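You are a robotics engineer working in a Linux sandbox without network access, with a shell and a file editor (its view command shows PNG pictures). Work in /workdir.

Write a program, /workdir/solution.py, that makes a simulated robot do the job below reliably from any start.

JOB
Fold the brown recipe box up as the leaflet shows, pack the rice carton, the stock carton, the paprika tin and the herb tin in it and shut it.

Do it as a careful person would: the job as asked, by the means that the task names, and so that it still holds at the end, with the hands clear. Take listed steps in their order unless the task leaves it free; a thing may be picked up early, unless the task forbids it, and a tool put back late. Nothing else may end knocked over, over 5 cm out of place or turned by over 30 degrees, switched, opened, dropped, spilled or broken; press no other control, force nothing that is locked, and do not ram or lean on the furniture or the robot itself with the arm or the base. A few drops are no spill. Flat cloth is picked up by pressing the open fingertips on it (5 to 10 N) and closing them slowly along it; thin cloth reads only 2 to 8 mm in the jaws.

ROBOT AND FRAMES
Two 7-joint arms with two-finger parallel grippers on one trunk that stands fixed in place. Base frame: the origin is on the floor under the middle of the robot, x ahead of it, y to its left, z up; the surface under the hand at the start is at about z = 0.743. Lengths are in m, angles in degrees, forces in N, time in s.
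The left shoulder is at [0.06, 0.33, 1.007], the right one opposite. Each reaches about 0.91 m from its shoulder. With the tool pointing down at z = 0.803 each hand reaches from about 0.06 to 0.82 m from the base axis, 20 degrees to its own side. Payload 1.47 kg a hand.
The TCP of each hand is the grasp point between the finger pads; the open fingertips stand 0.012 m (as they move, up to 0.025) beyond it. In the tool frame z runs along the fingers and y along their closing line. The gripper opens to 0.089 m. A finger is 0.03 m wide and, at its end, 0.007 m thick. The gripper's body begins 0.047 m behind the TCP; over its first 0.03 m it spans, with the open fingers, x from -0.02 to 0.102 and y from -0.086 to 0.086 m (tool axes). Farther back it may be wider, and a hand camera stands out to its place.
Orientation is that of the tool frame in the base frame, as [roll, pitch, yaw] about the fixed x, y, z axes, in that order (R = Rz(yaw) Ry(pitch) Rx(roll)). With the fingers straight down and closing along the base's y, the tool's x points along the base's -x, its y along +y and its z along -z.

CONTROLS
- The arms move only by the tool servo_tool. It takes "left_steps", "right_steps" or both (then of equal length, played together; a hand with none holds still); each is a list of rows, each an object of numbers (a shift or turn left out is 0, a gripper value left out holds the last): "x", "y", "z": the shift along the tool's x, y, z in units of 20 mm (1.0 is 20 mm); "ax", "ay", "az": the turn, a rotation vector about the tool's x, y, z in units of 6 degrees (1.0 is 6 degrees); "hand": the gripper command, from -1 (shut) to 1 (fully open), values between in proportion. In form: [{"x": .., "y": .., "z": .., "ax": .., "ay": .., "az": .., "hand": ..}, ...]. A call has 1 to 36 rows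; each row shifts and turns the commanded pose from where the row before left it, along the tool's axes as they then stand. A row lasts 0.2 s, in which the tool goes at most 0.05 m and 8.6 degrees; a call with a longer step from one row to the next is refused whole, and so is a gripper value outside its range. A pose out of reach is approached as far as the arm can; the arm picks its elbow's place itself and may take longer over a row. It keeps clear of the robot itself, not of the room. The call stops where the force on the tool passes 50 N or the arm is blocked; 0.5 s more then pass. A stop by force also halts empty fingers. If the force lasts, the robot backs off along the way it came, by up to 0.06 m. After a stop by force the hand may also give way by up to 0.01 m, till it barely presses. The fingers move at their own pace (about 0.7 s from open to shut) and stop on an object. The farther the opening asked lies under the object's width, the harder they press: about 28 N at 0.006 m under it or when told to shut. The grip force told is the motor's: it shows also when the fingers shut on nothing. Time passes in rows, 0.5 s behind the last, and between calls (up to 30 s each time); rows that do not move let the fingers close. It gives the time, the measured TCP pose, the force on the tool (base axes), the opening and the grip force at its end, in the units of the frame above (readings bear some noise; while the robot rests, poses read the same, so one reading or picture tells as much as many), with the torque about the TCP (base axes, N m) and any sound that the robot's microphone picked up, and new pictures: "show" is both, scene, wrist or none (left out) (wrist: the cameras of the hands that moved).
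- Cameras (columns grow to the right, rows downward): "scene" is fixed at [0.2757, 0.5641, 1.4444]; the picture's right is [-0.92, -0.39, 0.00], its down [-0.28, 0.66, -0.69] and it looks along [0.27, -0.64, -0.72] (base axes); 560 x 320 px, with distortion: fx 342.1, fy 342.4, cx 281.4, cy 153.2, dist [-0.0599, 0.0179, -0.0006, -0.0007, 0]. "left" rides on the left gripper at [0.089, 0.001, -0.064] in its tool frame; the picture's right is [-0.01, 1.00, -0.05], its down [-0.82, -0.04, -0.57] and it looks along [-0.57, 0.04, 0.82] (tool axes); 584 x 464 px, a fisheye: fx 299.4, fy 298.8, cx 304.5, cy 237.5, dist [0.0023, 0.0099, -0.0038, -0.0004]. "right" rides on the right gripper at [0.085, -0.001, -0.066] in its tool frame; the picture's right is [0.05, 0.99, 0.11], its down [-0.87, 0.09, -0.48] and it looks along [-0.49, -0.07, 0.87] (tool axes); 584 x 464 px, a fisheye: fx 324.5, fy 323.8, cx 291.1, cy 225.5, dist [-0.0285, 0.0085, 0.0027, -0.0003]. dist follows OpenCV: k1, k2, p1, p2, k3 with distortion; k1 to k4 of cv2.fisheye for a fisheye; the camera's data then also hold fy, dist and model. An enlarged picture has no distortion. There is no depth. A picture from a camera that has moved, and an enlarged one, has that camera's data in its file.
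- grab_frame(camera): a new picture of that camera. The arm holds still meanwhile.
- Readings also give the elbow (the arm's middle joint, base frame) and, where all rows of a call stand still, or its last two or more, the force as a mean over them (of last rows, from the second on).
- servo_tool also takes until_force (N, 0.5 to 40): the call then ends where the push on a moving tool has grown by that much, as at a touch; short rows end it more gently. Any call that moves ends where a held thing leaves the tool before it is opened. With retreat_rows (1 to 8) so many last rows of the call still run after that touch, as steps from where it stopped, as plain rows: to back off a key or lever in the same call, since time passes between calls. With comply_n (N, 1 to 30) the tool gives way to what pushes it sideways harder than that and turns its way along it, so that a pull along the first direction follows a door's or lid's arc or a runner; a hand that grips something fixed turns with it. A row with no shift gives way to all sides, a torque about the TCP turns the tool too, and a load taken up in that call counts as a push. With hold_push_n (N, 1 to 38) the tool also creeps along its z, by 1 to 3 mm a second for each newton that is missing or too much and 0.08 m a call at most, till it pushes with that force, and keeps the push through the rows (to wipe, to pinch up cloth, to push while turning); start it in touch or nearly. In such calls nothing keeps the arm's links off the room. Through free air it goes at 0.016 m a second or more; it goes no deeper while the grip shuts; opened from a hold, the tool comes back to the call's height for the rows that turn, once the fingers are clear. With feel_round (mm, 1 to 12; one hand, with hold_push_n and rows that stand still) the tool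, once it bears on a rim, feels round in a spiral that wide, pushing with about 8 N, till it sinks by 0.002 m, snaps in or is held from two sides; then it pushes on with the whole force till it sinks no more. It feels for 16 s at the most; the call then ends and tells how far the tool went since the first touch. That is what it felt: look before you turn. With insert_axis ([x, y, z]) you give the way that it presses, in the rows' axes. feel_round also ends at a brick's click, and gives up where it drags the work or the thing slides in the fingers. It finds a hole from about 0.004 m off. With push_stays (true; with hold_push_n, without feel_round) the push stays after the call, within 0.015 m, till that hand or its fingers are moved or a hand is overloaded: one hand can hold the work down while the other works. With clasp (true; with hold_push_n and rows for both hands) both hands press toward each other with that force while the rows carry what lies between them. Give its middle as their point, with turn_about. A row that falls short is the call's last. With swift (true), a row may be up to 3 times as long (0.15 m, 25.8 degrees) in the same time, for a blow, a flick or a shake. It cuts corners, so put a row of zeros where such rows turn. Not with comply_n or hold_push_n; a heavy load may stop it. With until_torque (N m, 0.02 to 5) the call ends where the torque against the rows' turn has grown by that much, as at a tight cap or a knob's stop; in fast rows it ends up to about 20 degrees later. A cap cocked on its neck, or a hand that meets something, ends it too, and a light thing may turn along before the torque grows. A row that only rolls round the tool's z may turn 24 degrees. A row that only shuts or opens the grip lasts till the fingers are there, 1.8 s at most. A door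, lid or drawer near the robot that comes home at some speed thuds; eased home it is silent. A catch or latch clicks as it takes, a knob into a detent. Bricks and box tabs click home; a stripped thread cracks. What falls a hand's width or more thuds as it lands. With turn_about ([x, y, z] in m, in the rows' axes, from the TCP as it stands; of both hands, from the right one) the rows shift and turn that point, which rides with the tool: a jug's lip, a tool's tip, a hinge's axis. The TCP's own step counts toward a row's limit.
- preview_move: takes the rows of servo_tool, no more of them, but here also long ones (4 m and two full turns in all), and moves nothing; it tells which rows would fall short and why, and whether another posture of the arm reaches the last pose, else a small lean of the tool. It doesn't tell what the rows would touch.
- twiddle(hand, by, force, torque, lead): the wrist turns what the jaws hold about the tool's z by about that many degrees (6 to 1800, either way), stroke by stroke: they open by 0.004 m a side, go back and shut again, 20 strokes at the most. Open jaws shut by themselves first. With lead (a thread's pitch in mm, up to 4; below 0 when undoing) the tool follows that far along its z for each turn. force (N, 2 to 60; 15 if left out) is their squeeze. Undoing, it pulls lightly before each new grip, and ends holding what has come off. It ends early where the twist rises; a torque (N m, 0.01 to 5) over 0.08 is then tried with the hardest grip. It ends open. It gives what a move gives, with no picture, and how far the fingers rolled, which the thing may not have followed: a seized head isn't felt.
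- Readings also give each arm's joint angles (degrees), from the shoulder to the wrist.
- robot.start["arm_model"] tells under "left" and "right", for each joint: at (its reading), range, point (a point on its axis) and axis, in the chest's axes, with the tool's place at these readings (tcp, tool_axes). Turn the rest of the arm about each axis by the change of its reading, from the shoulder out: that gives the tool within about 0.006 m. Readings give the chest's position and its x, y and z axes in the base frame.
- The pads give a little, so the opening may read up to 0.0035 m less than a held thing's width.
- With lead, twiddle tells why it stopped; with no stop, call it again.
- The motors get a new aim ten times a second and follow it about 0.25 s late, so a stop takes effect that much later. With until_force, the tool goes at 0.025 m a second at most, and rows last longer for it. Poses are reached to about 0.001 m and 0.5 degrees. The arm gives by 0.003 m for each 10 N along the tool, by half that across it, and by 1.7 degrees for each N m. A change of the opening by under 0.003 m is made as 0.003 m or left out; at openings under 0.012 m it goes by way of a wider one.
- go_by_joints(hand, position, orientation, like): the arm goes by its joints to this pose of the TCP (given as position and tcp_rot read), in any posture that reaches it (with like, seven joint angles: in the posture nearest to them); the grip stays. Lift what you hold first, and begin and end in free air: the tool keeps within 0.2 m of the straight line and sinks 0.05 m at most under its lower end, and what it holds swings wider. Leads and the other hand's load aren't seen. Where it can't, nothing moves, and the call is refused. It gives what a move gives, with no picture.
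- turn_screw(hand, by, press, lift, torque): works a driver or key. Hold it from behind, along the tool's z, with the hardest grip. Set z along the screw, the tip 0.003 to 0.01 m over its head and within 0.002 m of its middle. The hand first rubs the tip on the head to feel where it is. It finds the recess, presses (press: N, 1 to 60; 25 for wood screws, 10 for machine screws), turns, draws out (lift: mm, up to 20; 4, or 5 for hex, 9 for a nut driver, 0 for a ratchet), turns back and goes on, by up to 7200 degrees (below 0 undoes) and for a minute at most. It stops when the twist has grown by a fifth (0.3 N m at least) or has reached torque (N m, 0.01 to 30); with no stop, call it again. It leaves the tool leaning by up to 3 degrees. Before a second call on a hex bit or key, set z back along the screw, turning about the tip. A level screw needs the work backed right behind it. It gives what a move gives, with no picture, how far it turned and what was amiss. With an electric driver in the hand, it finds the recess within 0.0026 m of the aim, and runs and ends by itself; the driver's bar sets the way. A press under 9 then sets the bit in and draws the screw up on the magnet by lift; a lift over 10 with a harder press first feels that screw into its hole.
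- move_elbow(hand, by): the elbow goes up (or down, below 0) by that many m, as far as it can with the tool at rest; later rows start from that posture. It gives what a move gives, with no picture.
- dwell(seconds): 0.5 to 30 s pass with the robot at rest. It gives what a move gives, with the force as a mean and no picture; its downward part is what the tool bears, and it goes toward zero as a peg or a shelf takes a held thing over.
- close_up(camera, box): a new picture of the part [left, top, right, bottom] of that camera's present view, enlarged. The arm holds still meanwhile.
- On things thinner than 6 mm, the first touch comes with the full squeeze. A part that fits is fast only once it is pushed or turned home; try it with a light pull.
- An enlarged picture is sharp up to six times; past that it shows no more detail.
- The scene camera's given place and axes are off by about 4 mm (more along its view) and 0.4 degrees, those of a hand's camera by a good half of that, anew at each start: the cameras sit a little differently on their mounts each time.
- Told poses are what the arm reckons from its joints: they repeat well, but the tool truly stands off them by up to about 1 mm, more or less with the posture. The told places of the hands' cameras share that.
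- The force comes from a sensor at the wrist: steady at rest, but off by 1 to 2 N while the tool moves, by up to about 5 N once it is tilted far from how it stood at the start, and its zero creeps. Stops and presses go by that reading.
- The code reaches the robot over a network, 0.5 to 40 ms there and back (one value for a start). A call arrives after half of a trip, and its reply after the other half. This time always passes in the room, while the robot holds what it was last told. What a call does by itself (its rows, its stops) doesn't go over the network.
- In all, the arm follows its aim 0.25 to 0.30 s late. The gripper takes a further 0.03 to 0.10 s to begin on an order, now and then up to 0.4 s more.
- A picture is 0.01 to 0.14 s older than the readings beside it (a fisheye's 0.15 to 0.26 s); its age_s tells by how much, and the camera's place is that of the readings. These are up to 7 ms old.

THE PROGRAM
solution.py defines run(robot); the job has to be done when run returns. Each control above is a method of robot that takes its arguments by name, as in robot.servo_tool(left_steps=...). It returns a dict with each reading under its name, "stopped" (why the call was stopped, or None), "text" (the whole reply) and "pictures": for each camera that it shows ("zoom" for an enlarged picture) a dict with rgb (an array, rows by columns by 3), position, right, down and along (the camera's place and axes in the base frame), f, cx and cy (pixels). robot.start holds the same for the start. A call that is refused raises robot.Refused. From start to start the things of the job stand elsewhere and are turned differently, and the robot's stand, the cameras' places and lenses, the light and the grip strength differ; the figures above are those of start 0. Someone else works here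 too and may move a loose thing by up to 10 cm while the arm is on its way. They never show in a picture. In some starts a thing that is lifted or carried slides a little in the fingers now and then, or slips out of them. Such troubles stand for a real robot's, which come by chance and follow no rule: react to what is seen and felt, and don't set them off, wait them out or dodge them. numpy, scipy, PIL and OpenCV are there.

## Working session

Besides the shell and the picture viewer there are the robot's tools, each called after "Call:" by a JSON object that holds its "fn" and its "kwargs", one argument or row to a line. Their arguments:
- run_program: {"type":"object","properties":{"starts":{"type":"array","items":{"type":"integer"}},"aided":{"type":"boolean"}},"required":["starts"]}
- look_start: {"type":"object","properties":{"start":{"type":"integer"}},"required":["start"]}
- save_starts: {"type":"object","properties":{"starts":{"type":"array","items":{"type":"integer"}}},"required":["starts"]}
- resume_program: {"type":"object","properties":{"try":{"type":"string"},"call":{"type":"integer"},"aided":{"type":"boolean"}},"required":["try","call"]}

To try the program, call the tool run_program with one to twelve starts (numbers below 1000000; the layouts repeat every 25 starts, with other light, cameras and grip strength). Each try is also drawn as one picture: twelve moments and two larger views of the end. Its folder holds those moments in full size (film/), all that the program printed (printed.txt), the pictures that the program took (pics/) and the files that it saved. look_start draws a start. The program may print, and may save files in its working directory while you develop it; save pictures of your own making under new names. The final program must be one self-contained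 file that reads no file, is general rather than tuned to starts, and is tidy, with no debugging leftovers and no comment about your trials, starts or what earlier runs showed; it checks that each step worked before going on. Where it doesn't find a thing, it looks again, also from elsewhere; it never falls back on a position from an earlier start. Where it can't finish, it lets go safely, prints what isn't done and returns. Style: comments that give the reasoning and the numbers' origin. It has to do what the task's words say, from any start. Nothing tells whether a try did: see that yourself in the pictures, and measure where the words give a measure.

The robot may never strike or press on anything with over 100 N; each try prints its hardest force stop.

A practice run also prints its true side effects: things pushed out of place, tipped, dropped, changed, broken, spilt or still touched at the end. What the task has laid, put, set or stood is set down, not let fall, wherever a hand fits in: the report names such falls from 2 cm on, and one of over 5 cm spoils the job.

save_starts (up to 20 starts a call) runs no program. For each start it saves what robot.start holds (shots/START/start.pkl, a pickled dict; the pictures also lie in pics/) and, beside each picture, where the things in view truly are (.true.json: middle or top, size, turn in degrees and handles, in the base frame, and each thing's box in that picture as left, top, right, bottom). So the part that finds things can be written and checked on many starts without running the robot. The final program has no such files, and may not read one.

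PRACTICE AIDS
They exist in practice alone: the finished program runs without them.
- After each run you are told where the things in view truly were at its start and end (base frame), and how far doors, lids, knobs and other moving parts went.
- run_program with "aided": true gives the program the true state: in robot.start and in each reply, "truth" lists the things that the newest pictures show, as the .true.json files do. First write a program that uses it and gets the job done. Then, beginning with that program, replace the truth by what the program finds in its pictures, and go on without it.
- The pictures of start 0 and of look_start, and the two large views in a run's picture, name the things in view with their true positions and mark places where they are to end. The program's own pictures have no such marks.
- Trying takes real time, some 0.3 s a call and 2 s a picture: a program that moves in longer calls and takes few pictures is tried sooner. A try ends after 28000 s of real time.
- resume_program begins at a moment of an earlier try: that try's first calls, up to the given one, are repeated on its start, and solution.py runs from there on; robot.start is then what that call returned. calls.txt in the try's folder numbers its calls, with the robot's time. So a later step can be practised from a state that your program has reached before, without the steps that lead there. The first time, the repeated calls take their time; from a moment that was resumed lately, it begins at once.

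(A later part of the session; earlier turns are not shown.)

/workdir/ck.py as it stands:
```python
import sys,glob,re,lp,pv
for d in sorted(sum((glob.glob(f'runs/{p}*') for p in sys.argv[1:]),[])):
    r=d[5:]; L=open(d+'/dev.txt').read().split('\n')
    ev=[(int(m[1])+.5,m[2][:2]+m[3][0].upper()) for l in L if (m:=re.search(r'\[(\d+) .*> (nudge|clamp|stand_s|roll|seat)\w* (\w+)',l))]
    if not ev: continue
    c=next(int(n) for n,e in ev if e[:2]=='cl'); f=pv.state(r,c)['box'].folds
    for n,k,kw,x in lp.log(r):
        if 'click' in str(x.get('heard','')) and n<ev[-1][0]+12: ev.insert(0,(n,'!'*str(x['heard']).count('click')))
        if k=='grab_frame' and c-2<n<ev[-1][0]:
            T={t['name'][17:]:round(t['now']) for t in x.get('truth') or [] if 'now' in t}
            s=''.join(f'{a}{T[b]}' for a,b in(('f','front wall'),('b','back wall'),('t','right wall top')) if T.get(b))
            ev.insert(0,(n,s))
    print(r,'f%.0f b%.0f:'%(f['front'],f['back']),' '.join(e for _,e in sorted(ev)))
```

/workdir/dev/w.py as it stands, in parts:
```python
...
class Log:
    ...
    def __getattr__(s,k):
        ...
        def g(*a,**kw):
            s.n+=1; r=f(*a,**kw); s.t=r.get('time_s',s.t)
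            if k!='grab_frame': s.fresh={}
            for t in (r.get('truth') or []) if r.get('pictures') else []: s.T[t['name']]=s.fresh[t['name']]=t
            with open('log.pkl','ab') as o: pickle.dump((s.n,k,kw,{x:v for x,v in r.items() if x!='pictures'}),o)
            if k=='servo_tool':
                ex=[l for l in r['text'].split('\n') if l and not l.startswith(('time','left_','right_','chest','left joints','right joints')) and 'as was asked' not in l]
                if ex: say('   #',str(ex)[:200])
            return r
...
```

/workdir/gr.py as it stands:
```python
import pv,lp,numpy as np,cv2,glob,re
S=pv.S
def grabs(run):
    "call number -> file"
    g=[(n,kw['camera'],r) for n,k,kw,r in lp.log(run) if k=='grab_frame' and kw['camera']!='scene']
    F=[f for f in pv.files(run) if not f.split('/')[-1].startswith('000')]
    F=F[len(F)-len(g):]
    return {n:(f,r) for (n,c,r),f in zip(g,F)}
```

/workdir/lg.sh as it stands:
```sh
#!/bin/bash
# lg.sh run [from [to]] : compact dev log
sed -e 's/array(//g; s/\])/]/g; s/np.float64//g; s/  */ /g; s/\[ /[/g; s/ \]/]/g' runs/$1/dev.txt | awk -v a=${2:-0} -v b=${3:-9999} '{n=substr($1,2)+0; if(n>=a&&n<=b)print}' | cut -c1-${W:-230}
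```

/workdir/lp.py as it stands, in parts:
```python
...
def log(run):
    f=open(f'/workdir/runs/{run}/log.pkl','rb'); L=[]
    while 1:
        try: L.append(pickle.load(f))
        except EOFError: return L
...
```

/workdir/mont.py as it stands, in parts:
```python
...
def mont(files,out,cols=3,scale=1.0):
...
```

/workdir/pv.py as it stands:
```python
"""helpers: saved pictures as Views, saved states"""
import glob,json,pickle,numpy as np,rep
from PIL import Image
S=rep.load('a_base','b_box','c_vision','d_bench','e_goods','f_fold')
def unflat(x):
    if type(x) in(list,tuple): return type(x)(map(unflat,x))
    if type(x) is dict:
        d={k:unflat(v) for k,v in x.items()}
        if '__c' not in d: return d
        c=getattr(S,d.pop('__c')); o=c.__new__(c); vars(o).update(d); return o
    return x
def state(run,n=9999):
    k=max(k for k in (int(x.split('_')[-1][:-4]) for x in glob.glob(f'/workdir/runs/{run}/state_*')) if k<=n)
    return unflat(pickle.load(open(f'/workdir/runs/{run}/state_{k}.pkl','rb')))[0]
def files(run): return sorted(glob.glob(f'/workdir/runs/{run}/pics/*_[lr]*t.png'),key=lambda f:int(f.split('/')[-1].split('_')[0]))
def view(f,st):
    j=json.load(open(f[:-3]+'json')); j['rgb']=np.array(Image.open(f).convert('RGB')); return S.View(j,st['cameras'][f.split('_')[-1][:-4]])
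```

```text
truly, at the start (base frame, m): brown recipe box middle [0.537, -0.017, 0.747], turned -98.0 degrees; rice carton middle [0.594, 0.266, 0.761], turned -103.0 degrees; brown recipe box inside top [0.541, -0.017, 0.748], turned -98.0 degrees; stock carton middle [0.676, -0.252, 0.759], turned 14.0 degrees; paprika tin middle [0.739, 0.218, 0.76], turned -77.0 degrees; herb tin middle [0.468, -0.339, 0.76], turned -78.0 degrees; brown recipe box right inner wall middle [0.506, -0.22, 0.747], turned to 0.0 degrees (shut 90.0, open 0.0); brown recipe box right wall top middle [0.512, -0.184, 0.747], turned to 0.0 degrees (shut 90.0, open 0.0); brown recipe box left inner wall middle [0.567, 0.186, 0.747], turned to 0.0 degrees (shut 90.0, open 0.0); brown recipe box left front ear middle [0.457, 0.121, 0.747], turned to -0.0 degrees (shut 90.0, open 0.0); brown recipe box right outer wall middle [0.517, -0.147, 0.747], turned to 0.0 degrees (shut 90.0, open 0.0); brown recipe box right front ear middle [0.42, -0.126, 0.747], turned to -0.0 degrees (shut 90.0, open 0.0); brown recipe box left wall top middle [0.561, 0.15, 0.747], turned to 0.0 degrees (shut 90.0, open 0.0); brown recipe box left outer wall middle [0.556, 0.114, 0.747], turned to 0.0 degrees (shut 90.0, open 0.0); brown recipe box right back ear middle [0.616, -0.155, 0.747], turned to 0.0 degrees (shut 90.0, open 0.0); brown recipe box front wall middle [0.437, -0.002, 0.747], turned to 0.0 degrees (shut 90.0, open 0.0)
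truly, at the end (base frame, m): brown recipe box right wall top middle [0.509, -0.115, 0.814], turned to 87.2 degrees (shut 90.0, open 0.0); brown recipe box left wall top middle [0.509, 0.075, 0.814], turned to 90.9 degrees (shut 90.0, open 0.0); brown recipe box right lid wing middle [0.509, -0.105, 0.786], turned to 95.1 degrees (shut 90.0, open 0.0); brown recipe box left lid wing middle [0.509, 0.066, 0.786], turned to 93.2 degrees (shut 90.0, open 0.0); brown recipe box right outer wall middle [0.509, -0.118, 0.781], turned to 89.6 degrees (shut 90.0, open 0.0); brown recipe box right inner wall middle [0.509, -0.111, 0.781], turned to 92.2 degrees (shut 90.0, open 0.0); brown recipe box left outer wall middle [0.509, 0.079, 0.781], turned to 89.6 degrees (shut 90.0, open 0.0); brown recipe box left inner wall middle [0.509, 0.071, 0.781], turned to 88.5 degrees (shut 90.0, open 0.0); brown recipe box lid middle [0.51, -0.02, 0.812], turned to 91.5 degrees (shut 90.0, open 0.0); brown recipe box front wall middle [0.442, -0.02, 0.78], turned to 89.6 degrees (shut 90.0, open 0.0); brown recipe box back wall middle [0.576, -0.02, 0.781], turned to 90.6 degrees (shut 90.0, open 0.0)
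truly, parts that move: brown recipe box right inner wall turns from 90 (shut) to 0 (open) degrees: 0 at the start, 0 to 109.2 on the way, 92.2 at the end; brown recipe box right wall top turns from 90 (shut) to 0 (open) degrees: 0 at the start, 0 to 98.6 on the way, 87.2 at the end; brown recipe box left inner wall turns from 90 (shut) to 0 (open) degrees: 0 at the start, 0 to 109.4 on the way, 88.5 at the end; brown recipe box left front ear turns from 90 (shut) to 0 (open) degrees: -0 at the start, -0 to 165.5 on the way, 89.6 at the end; brown recipe box right outer wall turns from 90 (shut) to 0 (open) degrees: 0 at the start, 0 to 90.4 on the way, 89.6 at the end; brown recipe box right front ear turns from 90 (shut) to 0 (open) degrees: -0 at the start, -0 to 163.7 on the way, 89.6 at the end; brown recipe box left wall top turns from 90 (shut) to 0 (open) degrees: 0 at the start, 0 to 98.7 on the way, 90.9 at the end; brown recipe box left outer wall turns from 90 (shut) to 0 (open) degrees: 0 at the start, 0 to 90.4 on the way, 89.6 at the end
The box is folded, packed and shut.

start 245: the program ran to its end; ended at 826 s after 409 calls; force stops 0; side effects: none; picture: runs/067_start245/film.png
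truly, at the start (base frame, m): brown recipe box middle [0.544, 0.076, 0.735], turned -116.0 degrees; rice carton middle [0.546, 0.364, 0.748], turned -93.0 degrees; brown recipe box inside top [0.548, 0.075, 0.737], turned -116.0 degrees; stock carton middle [0.543, -0.258, 0.747], turned -106.0 degrees; paprika tin middle [0.704, 0.325, 0.748], turned -89.0 degrees; herb tin middle [0.725, -0.209, 0.748], turned -55.0 degrees; brown recipe box left front ear middle [0.516, 0.236, 0.735], turned to -0.0 degrees (shut 90.0, open 0.0); brown recipe box right inner wall middle [0.454, -0.111, 0.735], turned to 0.0 degrees (shut 90.0, open 0.0); brown recipe box left outer wall middle [0.604, 0.2, 0.735], turned to 0.0 degrees (shut 90.0, open 0.0); brown recipe box right wall top middle [0.469, -0.08, 0.735], turned to 0.0 degrees (shut 90.0, open 0.0); brown recipe box left wall top middle [0.619, 0.232, 0.735], turned to 0.0 degrees (shut 90.0, open 0.0); brown recipe box left inner wall middle [0.634, 0.263, 0.735], turned to 0.0 degrees (shut 90.0, open 0.0); brown recipe box right outer wall middle [0.484, -0.048, 0.735], turned to 0.0 degrees (shut 90.0, open 0.0); brown recipe box front wall middle [0.458, 0.118, 0.735], turned to 0.0 degrees (shut 90.0, open 0.0); brown recipe box right front ear middle [0.402, -0.001, 0.735], turned to -0.0 degrees (shut 90.0, open 0.0); brown recipe box right back ear middle [0.572, -0.083, 0.735], turned to 0.0 degrees (shut 90.0, open 0.0)
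truly, at the end (base frame, m): brown recipe box left wall top middle [0.497, 0.142, 0.799], turned to 89.4 degrees (shut 90.0, open 0.0); brown recipe box right wall top middle [0.492, -0.064, 0.799], turned to 90.0 degrees (shut 90.0, open 0.0); brown recipe box left lid wing middle [0.497, 0.133, 0.773], turned to 91.5 degrees (shut 90.0, open 0.0); brown recipe box right lid wing middle [0.492, -0.055, 0.773], turned to 90.8 degrees (shut 90.0, open 0.0); brown recipe box left outer wall middle [0.497, 0.145, 0.767], turned to 89.6 degrees (shut 90.0, open 0.0); brown recipe box left inner wall middle [0.497, 0.138, 0.767], turned to 90.0 degrees (shut 90.0, open 0.0); brown recipe box right outer wall middle [0.492, -0.067, 0.767], turned to 89.6 degrees (shut 90.0, open 0.0); brown recipe box right inner wall middle [0.492, -0.06, 0.767], turned to 89.3 degrees (shut 90.0, open 0.0); brown recipe box lid middle [0.495, 0.039, 0.796], turned to 91.5 degrees (shut 90.0, open 0.0); brown recipe box front wall middle [0.43, 0.041, 0.767], turned to 89.5 degrees (shut 90.0, open 0.0); brown recipe box tuck flap middle [0.433, 0.041, 0.766], turned to 88.1 degrees (shut 90.0, open 0.0); brown recipe box back wall middle [0.558, 0.038, 0.767], turned to 90.6 degrees (shut 90.0, open 0.0)
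truly, parts that move: brown recipe box left front ear turns from 90 (shut) to 0 (open) degrees: -0 at the start, -0 to 167.6 on the way, 89.6 at the end; brown recipe box right inner wall turns from 90 (shut) to 0 (open) degrees: 0 at the start, 0 to 108.1 on the way, 89.3 at the end; brown recipe box left outer wall turns from 90 (shut) to 0 (open) degrees: 0 at the start, 0 to 90.4 on the way, 89.6 at the end; brown recipe box right wall top turns from 90 (shut) to 0 (open) degrees: 0 at the start, 0 to 99.2 on the way, 90 at the end; brown recipe box left wall top turns from 90 (shut) to 0 (open) degrees: 0 at the start, 0 to 98.5 on the way, 89.4 at the end; brown recipe box left inner wall turns from 90 (shut) to 0 (open) degrees: 0 at the start, 0 to 110.2 on the way, 90 at the end; brown recipe box right outer wall turns from 90 (shut) to 0 (open) degrees: 0 at the start, 0 to 90.4 on the way, 89.6 at the end; brown recipe box front wall turns from 90 (shut) to 0 (open) degrees: 0 at the start, -4.2 to 125.8 on the way, 89.5 at the end
The box is folded, packed and shut.

start 246: the program ran to its end; ended at 857 s after 467 calls; force stops 0; side effects: none; picture: runs/067_start246/film.png
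truly, at the start (base frame, m): brown recipe box middle [0.581, -0.066, 0.742], turned 43.0 degrees; rice carton middle [0.513, 0.318, 0.756], turned -69.0 degrees; brown recipe box inside top [0.578, -0.062, 0.744], turned 43.0 degrees; stock carton middle [0.528, -0.298, 0.754], turned -74.0 degrees; paprika tin middle [0.724, -0.253, 0.756], turned -69.0 degrees; herb tin middle [0.746, 0.292, 0.756], turned -127.0 degrees; brown recipe box left inner wall middle [0.435, -0.202, 0.742], turned to 0.0 degrees (shut 90.0, open 0.0); brown recipe box left wall top middle [0.458, -0.18, 0.742], turned to 0.0 degrees (shut 90.0, open 0.0); brown recipe box tuck flap middle [0.378, 0.153, 0.742], turned to 0.0 degrees (shut 90.0, open 0.0); brown recipe box lid middle [0.444, 0.082, 0.742], turned to 0.0 degrees (shut 90.0, open 0.0); brown recipe box left outer wall middle [0.482, -0.158, 0.742], turned to 0.0 degrees (shut 90.0, open 0.0); brown recipe box right lid wing middle [0.527, 0.162, 0.742], turned to 0.0 degrees (shut 90.0, open 0.0); brown recipe box left back ear middle [0.415, -0.084, 0.742], turned to 0.0 degrees (shut 90.0, open 0.0); brown recipe box left front ear middle [0.552, -0.231, 0.742], turned to -0.0 degrees (shut 90.0, open 0.0); brown recipe box back wall middle [0.512, 0.009, 0.742], turned to -0.0 degrees (shut 90.0, open 0.0); brown recipe box left lid wing middle [0.358, 0.004, 0.742], turned to 0.0 degrees (shut 90.0, open 0.0)
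truly, at the end (base frame, m): brown recipe box right wall top middle [0.499, -0.078, 0.802], turned to 87.2 degrees (shut 90.0, open 0.0); brown recipe box left wall top middle [0.491, 0.126, 0.802], turned to 87.0 degrees (shut 90.0, open 0.0); brown recipe box right lid wing middle [0.499, -0.068, 0.777], turned to 93.0 degrees (shut 90.0, open 0.0); brown recipe box left lid wing middle [0.491, 0.117, 0.777], turned to 93.5 degrees (shut 90.0, open 0.0); brown recipe box right outer wall middle [0.499, -0.081, 0.772], turned to 89.5 degrees (shut 90.0, open 0.0); brown recipe box right inner wall middle [0.499, -0.074, 0.773], turned to 92.1 degrees (shut 90.0, open 0.0); brown recipe box left outer wall middle [0.49, 0.13, 0.772], turned to 89.5 degrees (shut 90.0, open 0.0); brown recipe box left inner wall middle [0.491, 0.123, 0.773], turned to 92.3 degrees (shut 90.0, open 0.0); brown recipe box front wall middle [0.422, 0.021, 0.772], turned to 89.4 degrees (shut 90.0, open 0.0); brown recipe box lid middle [0.496, 0.024, 0.799], turned to 91.4 degrees (shut 90.0, open 0.0); brown recipe box tuck flap middle [0.426, 0.021, 0.771], turned to 88.1 degrees (shut 90.0, open 0.0); brown recipe box back wall middle [0.567, 0.027, 0.772], turned to 90.5 degrees (shut 90.0, open 0.0)
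truly, parts that move: brown recipe box left inner wall turns from 90 (shut) to 0 (open) degrees: 0 at the start, 0 to 109.1 on the way, 92.3 at the end; brown recipe box left wall top turns from 90 (shut) to 0 (open) degrees: 0 at the start, 0 to 98.7 on the way, 87 at the end; brown recipe box tuck flap turns from 90 (shut) to 0 (open) degrees: 0 at the start, -0.2 to 98.8 on the way, 88.1 at the end; brown recipe box lid turns from 90 (shut) to 0 (open) degrees: 0 at the start, -1.2 to 91.4 on the way, 91.4 at the end; brown recipe box left outer wall turns from 90 (shut) to 0 (open) degrees: 0 at the start, -0.2 to 90.4 on the way, 89.5 at the end; brown recipe box right lid wing turns from 90 (shut) to 0 (open) degrees: 0 at the start, 0 to 171 on the way, 93 at the end; brown recipe box left back ear turns from 90 (shut) to 0 (open) degrees: 0 at the start, -0.1 to 146.4 on the way, 89.6 at the end; brown recipe box left front ear turns from 90 (shut) to 0 (open) degrees: -0 at the start, -0 to 164.2 on the way, 89.6 at the end
The box is folded, packed and shut.

start 249: the program ran to its end; ended at 774 s after 394 calls; force stops 0; side effects: none; picture: runs/067_start249/film.png
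truly, at the start (base frame, m): brown recipe box middle [0.54, -0.01, 0.74], turned -92.0 degrees; rice carton middle [0.478, 0.331, 0.754], turned -102.0 degrees; brown recipe box inside top [0.544, -0.01, 0.742], turned -92.0 degrees; stock carton middle [0.523, -0.268, 0.751], turned -84.0 degrees; paprika tin middle [0.677, 0.293, 0.753], turned -62.0 degrees; herb tin middle [0.773, -0.233, 0.753], turned -84.0 degrees; brown recipe box right inner wall middle [0.533, -0.215, 0.74], turned to 0.0 degrees (shut 90.0, open 0.0); brown recipe box right wall top middle [0.534, -0.181, 0.74], turned to 0.0 degrees (shut 90.0, open 0.0); brown recipe box right outer wall middle [0.536, -0.146, 0.74], turned to 0.0 degrees (shut 90.0, open 0.0); brown recipe box right back ear middle [0.634, -0.144, 0.74], turned to 0.0 degrees (shut 90.0, open 0.0); brown recipe box left front ear middle [0.445, 0.125, 0.74], turned to -0.0 degrees (shut 90.0, open 0.0); brown recipe box left wall top middle [0.545, 0.161, 0.74], turned to 0.0 degrees (shut 90.0, open 0.0); brown recipe box left outer wall middle [0.544, 0.126, 0.74], turned to 0.0 degrees (shut 90.0, open 0.0); brown recipe box left inner wall middle [0.546, 0.196, 0.74], turned to 0.0 degrees (shut 90.0, open 0.0); brown recipe box right front ear middle [0.437, -0.138, 0.74], turned to -0.0 degrees (shut 90.0, open 0.0); brown recipe box right lid wing middle [0.736, -0.132, 0.74], turned to 0.0 degrees (shut 90.0, open 0.0)
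truly, at the end (base frame, m): brown recipe box right wall top middle [0.509, -0.084, 0.804], turned to 88.0 degrees (shut 90.0, open 0.0); brown recipe box left wall top middle [0.492, 0.117, 0.804], turned to 87.9 degrees (shut 90.0, open 0.0); brown recipe box right lid wing middle [0.508, -0.074, 0.778], turned to 95.7 degrees (shut 90.0, open 0.0); brown recipe box left lid wing middle [0.493, 0.107, 0.777], turned to 94.4 degrees (shut 90.0, open 0.0); brown recipe box right outer wall middle [0.509, -0.088, 0.772], turned to 89.6 degrees (shut 90.0, open 0.0); brown recipe box right inner wall middle [0.509, -0.08, 0.773], turned to 91.4 degrees (shut 90.0, open 0.0); brown recipe box left outer wall middle [0.492, 0.121, 0.772], turned to 89.6 degrees (shut 90.0, open 0.0); brown recipe box left inner wall middle [0.492, 0.113, 0.773], turned to 91.5 degrees (shut 90.0, open 0.0); brown recipe box lid middle [0.502, 0.017, 0.801], turned to 91.5 degrees (shut 90.0, open 0.0); brown recipe box front wall middle [0.432, 0.011, 0.772], turned to 89.2 degrees (shut 90.0, open 0.0); brown recipe box tuck flap middle [0.435, 0.011, 0.771], turned to 88.1 degrees (shut 90.0, open 0.0); brown recipe box back wall middle [0.568, 0.022, 0.772], turned to 90.5 degrees (shut 90.0, open 0.0)
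truly, parts that move: brown recipe box right inner wall turns from 90 (shut) to 0 (open) degrees: 0 at the start, 0 to 108.8 on the way, 91.4 at the end; brown recipe box right wall top turns from 90 (shut) to 0 (open) degrees: 0 at the start, 0 to 98.6 on the way, 88 at the end; brown recipe box right outer wall turns from 90 (shut) to 0 (open) degrees: 0 at the start, 0 to 90.4 on the way, 89.6 at the end; brown recipe box right back ear turns from 90 (shut) to 0 (open) degrees: 0 at the start, -0.1 to 144.2 on the way, 89.6 at the end; brown recipe box left front ear turns from 90 (shut) to 0 (open) degrees: -0 at the start, -0 to 165.2 on the way, 89.6 at the end; brown recipe box left wall top turns from 90 (shut) to 0 (open) degrees: 0 at the start, 0 to 98.5 on the way, 87.9 at the end; brown recipe box left outer wall turns from 90 (shut) to 0 (open) degrees: 0 at the start, -0.2 to 90.4 on the way, 89.6 at the end; brown recipe box left inner wall turns from 90 (shut) to 0 (open) degrees: 0 at the start, 0 to 108.8 on the way, 91.5 at the end
The box is folded, packed and shut.
```

```bash
cd /workdir && python sm.py 067; python ck.py 067
```

```text
229 371 757s |LASkASkslsl|W|E|S|P/k/kv/kv/kD|G|Ztk  OK
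232 377 778s |LASkslsl|W|E|S|P/kv/kv/kv/pypkD|G|Ztk  OK
233 246 474s |LASkASppkslsl|W|E|S  Stopped: the tabs of the right side wall are not in their slots
240 320 606s |LASkASkASkslsl|W|E|S|P/kDv/pppppppp ['96:rice  moved 29'] Stopped: the paprika tin could not be packed
242 382 754s |LASkASkslsl|W|E|S|P/kv/kv/kv/kD|G|Ztk  OK
243 399 786s |LASkASkslsl|W|E|S|P/kv/kv/kv/kD|G|Ztk  OK
244 399 800s |LASkASksl|W|E|Snn|P/kv/kv/kv/kD|G|Ztk  OK
245 409 826s |LASkASppkslsl|W|E|S|P/kv/kv/kv/kD|G|Ztk  OK
246 467 856s |LASkslslslslslsl|W|E|S|P/kv/kv/pppppkv/kD|G|Ztk  OK
247 399 760s |LASkslsl|W|E|S|P/kv/kv/kv/kD|G|Ztk  OK
249 394 773s |LASkASkslsl|W|E|S|P/kv/kv/kv/kD|G|Ztk  OK
252 384 772s |LASkASkslsl|W|E|S|P/kv/kv/kv/kD|G|Ztk  OK
067_start229 f75 b76: nuL f74 f74 clL f87b90 stR roR f86b89t72 stL roL seL !! seR !!
067_start232 f75 b76: nuL f74 f74 clL f88b90 stR roR f87b90t71 stL roL seL !! seR !!
067_start233 f74 b77: nuL f73 f73 clL f82b90 stR roR f84b90t69 stL roL seL !! seR
067_start240 f76 b76: nuL f75 f75 clL f87b88 stR roR f87b88t74 stL roL seL !! !! seR
067_start242 f76 b74: nuL f75 f75 clL f90b89 stR roR f87b89t74 stL roL !! seL !! seR
067_start243 f74 b75: nuL f74 f74 clL f88b91 stR roR f86b90t71 stL roL seL !! seR !!
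067_start244 f78 b75: nuL nuL nuL f77 f77 clL f89b88 stR roR f89b87t72 stL roL seL !! seR !!
067_start245 f76 b76: nuL f75 f75 clL f86b88 stR roR f86b88t72 stL roL seL !! seR !!
067_start246 f76 b76: nuL f75 f75 clL f88b89 stR roR f87b89t72 stL roL seL !! seR !!
067_start247 f77 b75: nuL f76 f76 clL f89b90 stR roR f87b89t71 stL roL seL !! seR !!
067_start249 f76 b75: nuL f76 f76 clL f90b88 stR roR f89b88t72 stL roL seL !! seR !!
067_start252 f77 b75: nuL f76 f76 clL f88b89 stR roR f88b88t74 stL roL seL !! seR !!
```

```bash
cd /workdir; W=150 ./lg.sh 067_start240 258 285;  python lp.py 067_start240 262 280 l| cut -c1-130; grep -h "hardest" runs/067_start240/dev.txt | head -1 | cut -c1-200; grep -n "herb tin" runs/067_start246/dev.txt | sed -e 's/array(//g; s/\])/]/g' | cut -c1-130 | sed -n 2,9p
```

```text
[258 532s] # ['stops so far: 1, the hardest at 50 N']
[258 532s] > look_inside right
[259 533s] # ['stops so far: 1, the hardest at 50 N']
[260 533s] item stock carton ([496. , -81.6], [75.7, 42.2, 27.3]) err ([5. , -0.6], 3, [0.7, -0.8, 1.3])
[260 533s] > shove right
[261 535s] # ['stops so far: 1, the hardest at 50 N']
[262 537s] # ['stops so far: 1, the hardest at 50 N']
[263 539s] # ['stops so far: 1, the hardest at 50 N']
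[264 540s] # ['stops so far: 1, the hardest at 50 N']
[264 540s] > pack_item paprika tin
[264 540s] > pick paprika tin
[265 542s] # ['stops so far: 1, the hardest at 50 N']
[266 546s] # ['stops so far: 1, the hardest at 50 N']
[267 546s] item paprika tin ([644.1, 245.], [46.4, 46.4, 31.1]) err ([-0.9, 1.], 0, [1.4, 1.4, 1.1])
[268 548s] # ['stops so far: 1, the hardest at 50 N']
[269 550s] # ['stops so far: 1, the hardest at 50 N']
[270 551s] # ['stops so far: 1, the hardest at 50 N']
[270 551s] > pick paprika tin
[271 552s] # ['stops so far: 1, the hardest at 50 N']
[272 553s] # ['stops so far: 1, the hardest at 50 N']
[273 553s] item paprika tin ([644. , 243.7], [46.4, 46.4, 31.1]) err ([-1. , -0.3], 0, [1.4, 1.4, 1.1])
[274 555s] # ['stops so far: 1, the hardest at 50 N']
[275 556s] # ['stops so far: 1, the hardest at 50 N']
[276 558s] # ['stops so far: 1, the hardest at 50 N']
[276 558s] > pick paprika tin
[277 559s] # ['stops so far: 1, the hardest at 50 N']
[278 560s] # ['stops so far: 1, the hardest at 50 N']
[279 560s] item paprika tin ([644.4, 244.], [46.4, 46.4, 31.1]) err ([-0.6, -0.], 0, [1.4, 1.4, 1.1])
[280 562s] # ['stops so far: 1, the hardest at 50 N']
[281 563s] # ['stops so far: 1, the hardest at 50 N']
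[282 564s] # ['stops so far: 1, the hardest at 50 N']
[282 564s] > pick paprika tin
[283 565s] # ['stops so far: 1, the hardest at 50 N']
[284 567s] # ['stops so far: 1, the hardest at 50 N']
[285 567s] item paprika tin ([644.3, 243.2], [46.3, 46.3, 31.1]) err ([-0.7, -0.8], 0, [1.3, 1.3, 1.1])
[227.4 126.8  63.8] [483.9 -29.3 735. ] 5.4
262 537s 1r |L -365.9 -50.2 195.7 w0.0 g19 F -0.2 0.2 -0.1  
263 539s 6r |L -365.9 -50.2 195.7 w0.0 g19 F -0.2 0.4 0.0  
264 540s 1r |L -365.9 -50.1 195.7 w0.0 g19 F 0.0 0.2 0.0  
265 542s 10r |L -365.8 -50.1 195.7 w0.0 g20 F 0.2 0.6 -0.2  
266 546s 17r |L -252.3 186.8 90.2 w66.0 g0 F -0.2 0.4 -0.2  
268 548s 5r |L -252.5 186.2 43.0 w66.0 g0 F -0.1 0.5 -0.1  
269 550s 1r |L -252.5 186.9 31.3 w66.0 g0 F 0.1 0.8 0.7  stopped in row 1 (left hand): the force 
270 551s 2r |L -252.8 186.4 91.6 w66.0 g0 F 0.2 0.7 0.1  
271 552s 3r |L -252.8 186.3 91.2 w66.0 g0 F -0.0 0.7 0.0  
272 553s 3r |L -252.4 185.0 89.4 w66.0 g0 F 0.0 0.5 0.2  
274 555s 5r |L -251.6 185.4 42.4 w66.0 g0 F 0.0 0.5 0.1  
275 556s 1r |L -250.8 185.6 31.1 w66.0 g0 F -0.3 0.9 1.2  stopped in row 1 (left hand): the force 
276 558s 2r |L -251.7 185.5 91.5 w66.0 g0 F 0.2 0.8 0.1  
277 559s 3r |L -252.2 185.2 90.7 w66.0 g0 F 0.1 0.7 0.0  
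278 560s 3r |L -251.8 185.4 89.1 w66.0 g0 F 0.0 0.4 -0.1  
280 562s 5r |L -252.4 186.1 42.1 w66.0 g0 F 0.1 0.3 0.1  
[255 529s]    # ['stops so far: 1, the hardest at 50 N', 'stopped in row 1 (right hand): the force on the tool passed its limit at 50 N (the readings are from after the stop); the commanded pose is no
100:[315 591s] > pack_item herb tin
101:[315 591s] > pick herb tin
102:[320 600s]   item herb tin ([746.3, 292.6], [50.4, 50.4, 31.8]) err ([0.3, 0.6], 0, [0.4, 0.4, 0.8])
103:[327 609s] > pick herb tin
104:[330 611s]   item herb tin None err None
105:[330 611s]   item herb tin ([656.1, 322.6], [50.4, 50.4, 31.8]) err ([-0.9, -0.4], 0, [0.4, 0.4, 0.8])
106:[330 611s] > pick herb tin
107:[333 614s]   item herb tin ([655.9, 322.4], [50.4, 50.4, 31.8]) err ([-1.1, -0.6], 0, [0.4, 0.4, 0.8])
```

```bash
cd /workdir && sed -i "s/and 'as was asked' not in l\]/and 'as was asked' not in l and not l.startswith('stops so far')]/" dev/w.py; W=170 ./lg.sh 067_start240 232 258 | grep -v "stops so far: 1, the hardest at 50 N'\]";  python lp.py 067_start240 246 258 r| cut -c1-130; python lp.py 067_start246 321 345 l| cut -c1-130; python - <<'E'
import gr,mont,lp
g=gr.grabs('067_start240'); print(sorted(g)[-16:])
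for n,k,kw,r in lp.log('067_start240'):
    if n in(255,269): print(r['stopped'], r['left_torque'], r['right_torque'])
mont.mont([g[n][0] for n in (sorted(g)[-10],260,267)],'/tmp/m.png',3,0.75)
E
```

```text
[236 489s] fit 2 0.93 at [484.1 -28.7] 5.3 err ([1.1, 0.3], 0.3, 0) lfe=90(+0) li=89(+1) lo=90(+0) lt=90(-0) rfe=90(+0) ri=87(+3) ro=90(+0) rt=92(-2)
[236 489s] fit 2 0.93 at [484.1 -28.8] 5.3 err ([1.1, 0.2], 0.3, 0) lfe=90(+0) li=89(+1) lo=90(+0) lt=90(-0) rfe=90(+0) ri=87(+3) ro=90(+0) rt=92(-2)
[236 489s] > pack
[236 489s] > pack_item stock carton
[236 489s] > pick stock carton
[241 503s] item stock carton ([589. , -340.9], [75.7, 42.2, 27.3]) err ([1. , 1.1], -2, [0.7, -0.8, 1.3])
[244 508s] > carry right
[246 515s] fit 1 1.00 at [483.9 -29.3] 5.4 err ([0.9, -0.3], 0.4, 0) back=89(-1) front=89(-3) rbe=90(+0) rfe=90(+0) ri=87(+3) ro=90(+0) rt=92(-2)
[246 515s] fit 1 1.00 at [483.9 -29.3] 5.4 err ([0.9, -0.3], 0.4, 0) back=89(-1) front=89(-3) rbe=90(+0) rfe=90(+0) ri=87(+3) ro=90(+0) rt=92(-2)
[246 515s] > carry right
[247 517s] > set_down
[250 523s] > look_inside right
[253 525s] item stock carton ([497.3, -83.1], [75.7, 42.2, 27.3]) err ([5.3, -1.1], 2, [0.7, -0.8, 1.3])
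[253 525s] > drag right
[255 529s] # ['stops so far: 1, the hardest at 50 N', 'stopped in row 1 (right hand): the force on the tool passed its limit at 50 N (the readings are from after the stop
[258 532s] > look_inside right
[227.4 126.8  63.8] [483.9 -29.3 735. ] 5.4
247 517s 6r |R 53.2 1.5 95.7 w41.8 g14 F 0.4 -0.2 -0.1  
248 521s 2r |R 52.9 1.8 18.0 w41.8 g14 F -0.0 -0.2 0.7  stopped in row 2 (right hand): the force
249 522s 1r |R 53.0 1.7 18.5 w47.1 g0 F 0.2 -0.2 0.6  
250 523s 4r |R 53.1 1.1 49.0 w47.1 g0 F 0.2 -0.3 0.5  
251 524s 4r |R -0.6 -7.7 130.2 w0.0 g19 F 0.6 -0.3 0.6  
252 525s 1r |R 0.4 -6.0 129.3 w0.0 g18 F 0.3 -0.3 0.6  
254 528s 9r |R 55.6 9.2 38.0 w0.0 g19 F 0.1 -0.7 0.8  
255 529s 1r |R 55.9 8.8 28.9 w0.0 g0 F 0.2 -0.5 1.0  stopped in row 1 (right hand): the force
256 530s 1r |R 55.7 9.6 28.4 w0.0 g0 F 0.4 -1.6 4.5  
257 531s 3r |R 54.7 2.7 28.3 w0.0 g1 F 0.4 -1.0 6.1  
258 532s 1r |R 54.9 1.9 47.1 w0.0 g0 F 0.1 -0.4 0.5  
[211.1 144.4  58.9] [489.8  23.3 741.3] 2.9
321 601s 5r |L -251.8 265.6 43.8 w70.1 g0 F 0.1 -0.3 -0.2  
322 603s 1r |L -252.4 265.6 20.2 w70.1 g0 F 0.1 -0.4 -0.2  
323 604s 1r |L -253.0 266.1 16.5 w45.1 g0 F -0.1 -0.2 -0.3  
324 605s 1r |L -253.1 266.1 16.1 w41.9 g0 F -0.1 -0.3 -0.2  
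325 606s 1r |L -253.1 266.2 15.8 w39.2 g0 F -0.0 -0.3 -0.2  
326 608s 1r |L -252.5 265.5 21.3 w70.1 g0 F -0.1 -0.2 -0.2  
327 609s 2r |L -252.1 265.6 80.8 w70.1 g0 F -0.2 0.0 -0.2  
328 610s 3r |L -252.3 265.5 80.6 w70.1 g0 F -0.2 -0.1 -0.2  
329 611s 3r |L -252.1 265.5 91.4 w70.1 g0 F 0.3 -0.0 -0.4  
331 612s 3r |L -252.1 265.3 91.1 w70.1 g0 F 0.3 -0.2 -0.3  
332 614s 5r |L -287.8 176.6 91.2 w70.1 g0 F -0.1 0.4 0.0  
334 616s 5r |L -287.5 176.5 44.2 w70.1 g0 F 0.1 -0.2 0.2  
335 617s 1r |L -287.7 176.4 32.6 w70.1 g0 F 0.2 -1.0 1.3  stopped in row 1 (left hand): the force 
336 618s 2r |L -288.2 176.0 92.4 w70.1 g0 F -0.0 -0.1 -0.5  
337 620s 3r |L -288.0 176.5 92.5 w70.1 g0 F -0.0 -0.1 -0.2  
338 621s 3r |L -287.5 175.5 90.3 w70.1 g0 F 0.1 -0.3 0.1  
340 622s 5r |L -288.1 175.8 44.1 w70.1 g0 F 0.1 -0.2 0.4  
341 624s 1r |L -288.2 175.9 32.8 w70.4 g0 F 0.1 -1.0 1.6  stopped in row 1 (left hand): the force 
342 625s 2r |L -288.1 175.0 92.3 w70.1 g0 F 0.1 -0.2 -0.4  
343 626s 3r |L -288.3 175.5 92.3 w70.1 g0 F 0.1 -0.0 0.1  
344 627s 3r |L -287.7 176.1 90.5 w70.1 g0 F -0.0 -0.1 -0.1  
[177, 198, 235, 236, 241, 246, 253, 260, 267, 273, 279, 285, 291, 298, 304, 310]
stopped in row 1 (right hand): the force on the tool passed its limit at 50 N (the readings are from after the stop); the commanded pose is now the measured one [-0.03, 0.08, -0.01] [0.04, -0.08, -0.01]
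stopped in row 1 (left hand): the force on the tool changed by as much as was asked; the commanded pose now lies on the row's line, as far along as the tool got [0.0, 0.12, 0.01] [0.1, -0.07, -0.01]
```

View /tmp/m.png

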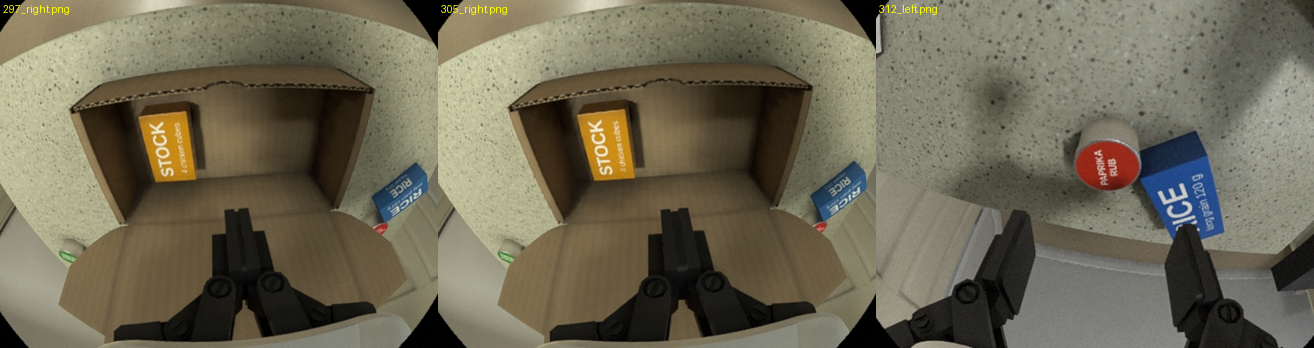

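```bash
cd /workdir && grep -h "> " runs/067_start240/dev.txt | sed 's/ [0-9]*s\] >//' | head -20| tr '\n' ';'; echo; python - <<'E'
import lp,numpy as np
last=None
for n,k,kw,r in lp.log('067_start240'):
    for t in r.get('truth') or []:
        if t['name']=='rice carton' and k=='grab_frame' and n<130: print(n,t['centre'],t['yaw'],end='; ')
    if 22<=n<=29 and 'left_position' in r: print('\n  ',n,r['left_position'],r['left_tcp_rot'],r['left_width'],end=' ')
E
echo; grep -h "> seat" runs/067_start233/dev.txt; python lp.py 067_start233 228 240 | cut -c1-130; grep -l "hardest" runs/0[56]*/dev.txt
```

```text
[17 lay_out;[17 set_aside rice carton;[17 pick rice carton;[24 carry left;[25 set_down;[28 set_aside stock carton;[28 pick stock carton;[34 carry right;[35 set_down;[38 set_aside herb tin;[38 pick herb tin;[44 carry right;[45 set_down;[51 slide;[63 slide;[74 raise_walls;[74 raise_back_wall left;[97 raise_front_wall 0.003;[114 fold_ears;[114 hold_front_wall left;
4 [0.441, 0.246, 0.751] -85.0; 5 [0.441, 0.246, 0.751] -85.0; 7 [0.441, 0.246, 0.751] -85.0; 8 [0.441, 0.246, 0.751] -85.0; 10 [0.441, 0.246, 0.751] -85.0; 11 [0.441, 0.246, 0.751] -85.0; 13 [0.441, 0.246, 0.751] -85.0; 14 [0.441, 0.246, 0.751] -85.0; 21 [0.441, 0.246, 0.751] -85.0; 
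   22 [0.4412, 0.2454, 0.8007] [179.9, 0.2, 4.5] 0.0698 
   23 [0.442, 0.2454, 0.7731] [179.9, 0.2, 4.5] 0.0698 
   24 [0.4417, 0.2456, 0.7732] [-179.9, 0.0, 4.5] 0.048 
   25 [0.5639, 0.2875, 0.7929] [-179.7, -0.2, -40.0] 0.048 
   26 [0.5643, 0.2877, 0.7728] [-179.7, -0.2, -40.0] 0.048 
   27 [0.5645, 0.2877, 0.7728] [179.9, 0.0, -40.0] 0.0542 
   28 [0.564, 0.287, 0.803] [179.9, 0.0, -40.0] 0.0542 
   29 [0.4004, 0.3308, 0.9558] [-180.0, -0.3, -135.3] 0.0 31 [0.564, 0.288, 0.751] -130.0; 41 [0.564, 0.288, 0.751] -130.0; 50 [0.564, 0.288, 0.751] -130.0; 51 [0.564, 0.288, 0.751] -130.0; 62 [0.564, 0.288, 0.751] -130.0; 63 [0.564, 0.288, 0.751] -130.0; 73 [0.564, 0.288, 0.751] -130.0; 74 [0.564, 0.288, 0.751] -130.0; 96 [0.57, 0.26, 0.751] -134.0; 97 [0.57, 0.26, 0.751] -134.0; 113 [0.57, 0.26, 0.751] -134.0; 114 [0.57, 0.26, 0.751] -134.0; 122 [0.57, 0.26, 0.751] -134.0; 
[221 449s] > seat_tabs left 2
[229 456s] > seat_tabs right 4
[216.1 133.7  57.5] [509.2  22.5 744.5] -1.4
228 456s 1r |L -101.6 -12.2 58.9 w0.0 g19 F -2.2 -7.2 18.4 |R 102.8 -21.0 13.3 w9.2 g21 F 0.8 0.3 8.3  
229 456s 1r |L -101.7 -12.1 59.0 w0.0 g20 F 0.2 -3.5 11.4 |R 102.8 -21.0 13.3 w9.2 g22 F 0.2 0.8 7.1  
230 457s 1r |L -101.7 -12.1 59.0 w0.0 g20 F 0.2 -3.4 11.3 |R 102.8 -21.5 13.3 w9.2 g22 F -1.8 2.5 0.2  
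231 458s 1r |L -101.7 -12.0 59.0 w0.0 g20 F 0.3 -3.1 11.2 |R 103.1 -22.2 15.6 w45.5 g1 F -1.1 -0.0 1.3  
232 459s 5r |L -101.6 -11.2 59.2 w0.0 g20 F 0.3 -3.4 11.2 |R 99.8 -13.0 69.7 w0.0 g19 F -0.3 0.5 1.0  
233 461s 0r |L -101.6 -11.2 59.2 w0.0 g19 F 0.3 -3.3 10.9 |R 100.4 -12.2 70.2 w0.0 g19 F 0.1 0.7 1.0  
234 461s 1r |L -101.5 -11.2 59.2 w0.0 g20 F 0.4 -3.6 11.3 |R 100.0 -12.6 63.8 w0.0 g18 F -0.3 1.0 1.1  
235 462s 1r |L -101.6 -11.2 59.2 w0.0 g19 F 0.6 -2.6 10.1 |R 100.1 -12.5 59.5 w0.0 g19 F 0.6 -0.9 5.2  
236 463s 1r |L -101.5 -11.2 59.2 w0.0 g19 F -0.0 -3.0 10.8 |R 99.7 -12.5 59.0 w0.0 g18 F 3.2 -4.6 16.2  
237 464s 1r |L -101.5 -11.2 59.2 w0.0 g19 F 0.4 -2.5 10.2 |R 99.3 -12.7 58.9 w0.0 g18 F 4.2 -5.9 20.1  
238 464s 1r |L -101.5 -11.2 59.2 w0.0 g20 F 0.5 -1.7 9.6 |R 98.7 -12.6 58.6 w0.0 g18 F 5.2 -7.8 27.6  
239 465s 1r |L -101.5 -11.1 59.3 w0.0 g20 F 0.3 -1.6 9.8 |R 97.3 -12.7 58.4 w0.0 g18 F 6.6 -10.9 36.5  
240 466s 1r |L -101.5 -11.2 59.6 w0.0 g20 F 0.3 -0.8 2.2 |R 96.4 -12.8 58.4 w0.0 g18 F 5.6 -10.7 35.7  
runs/063_start247/dev.txt
runs/067_start240/dev.txt
```

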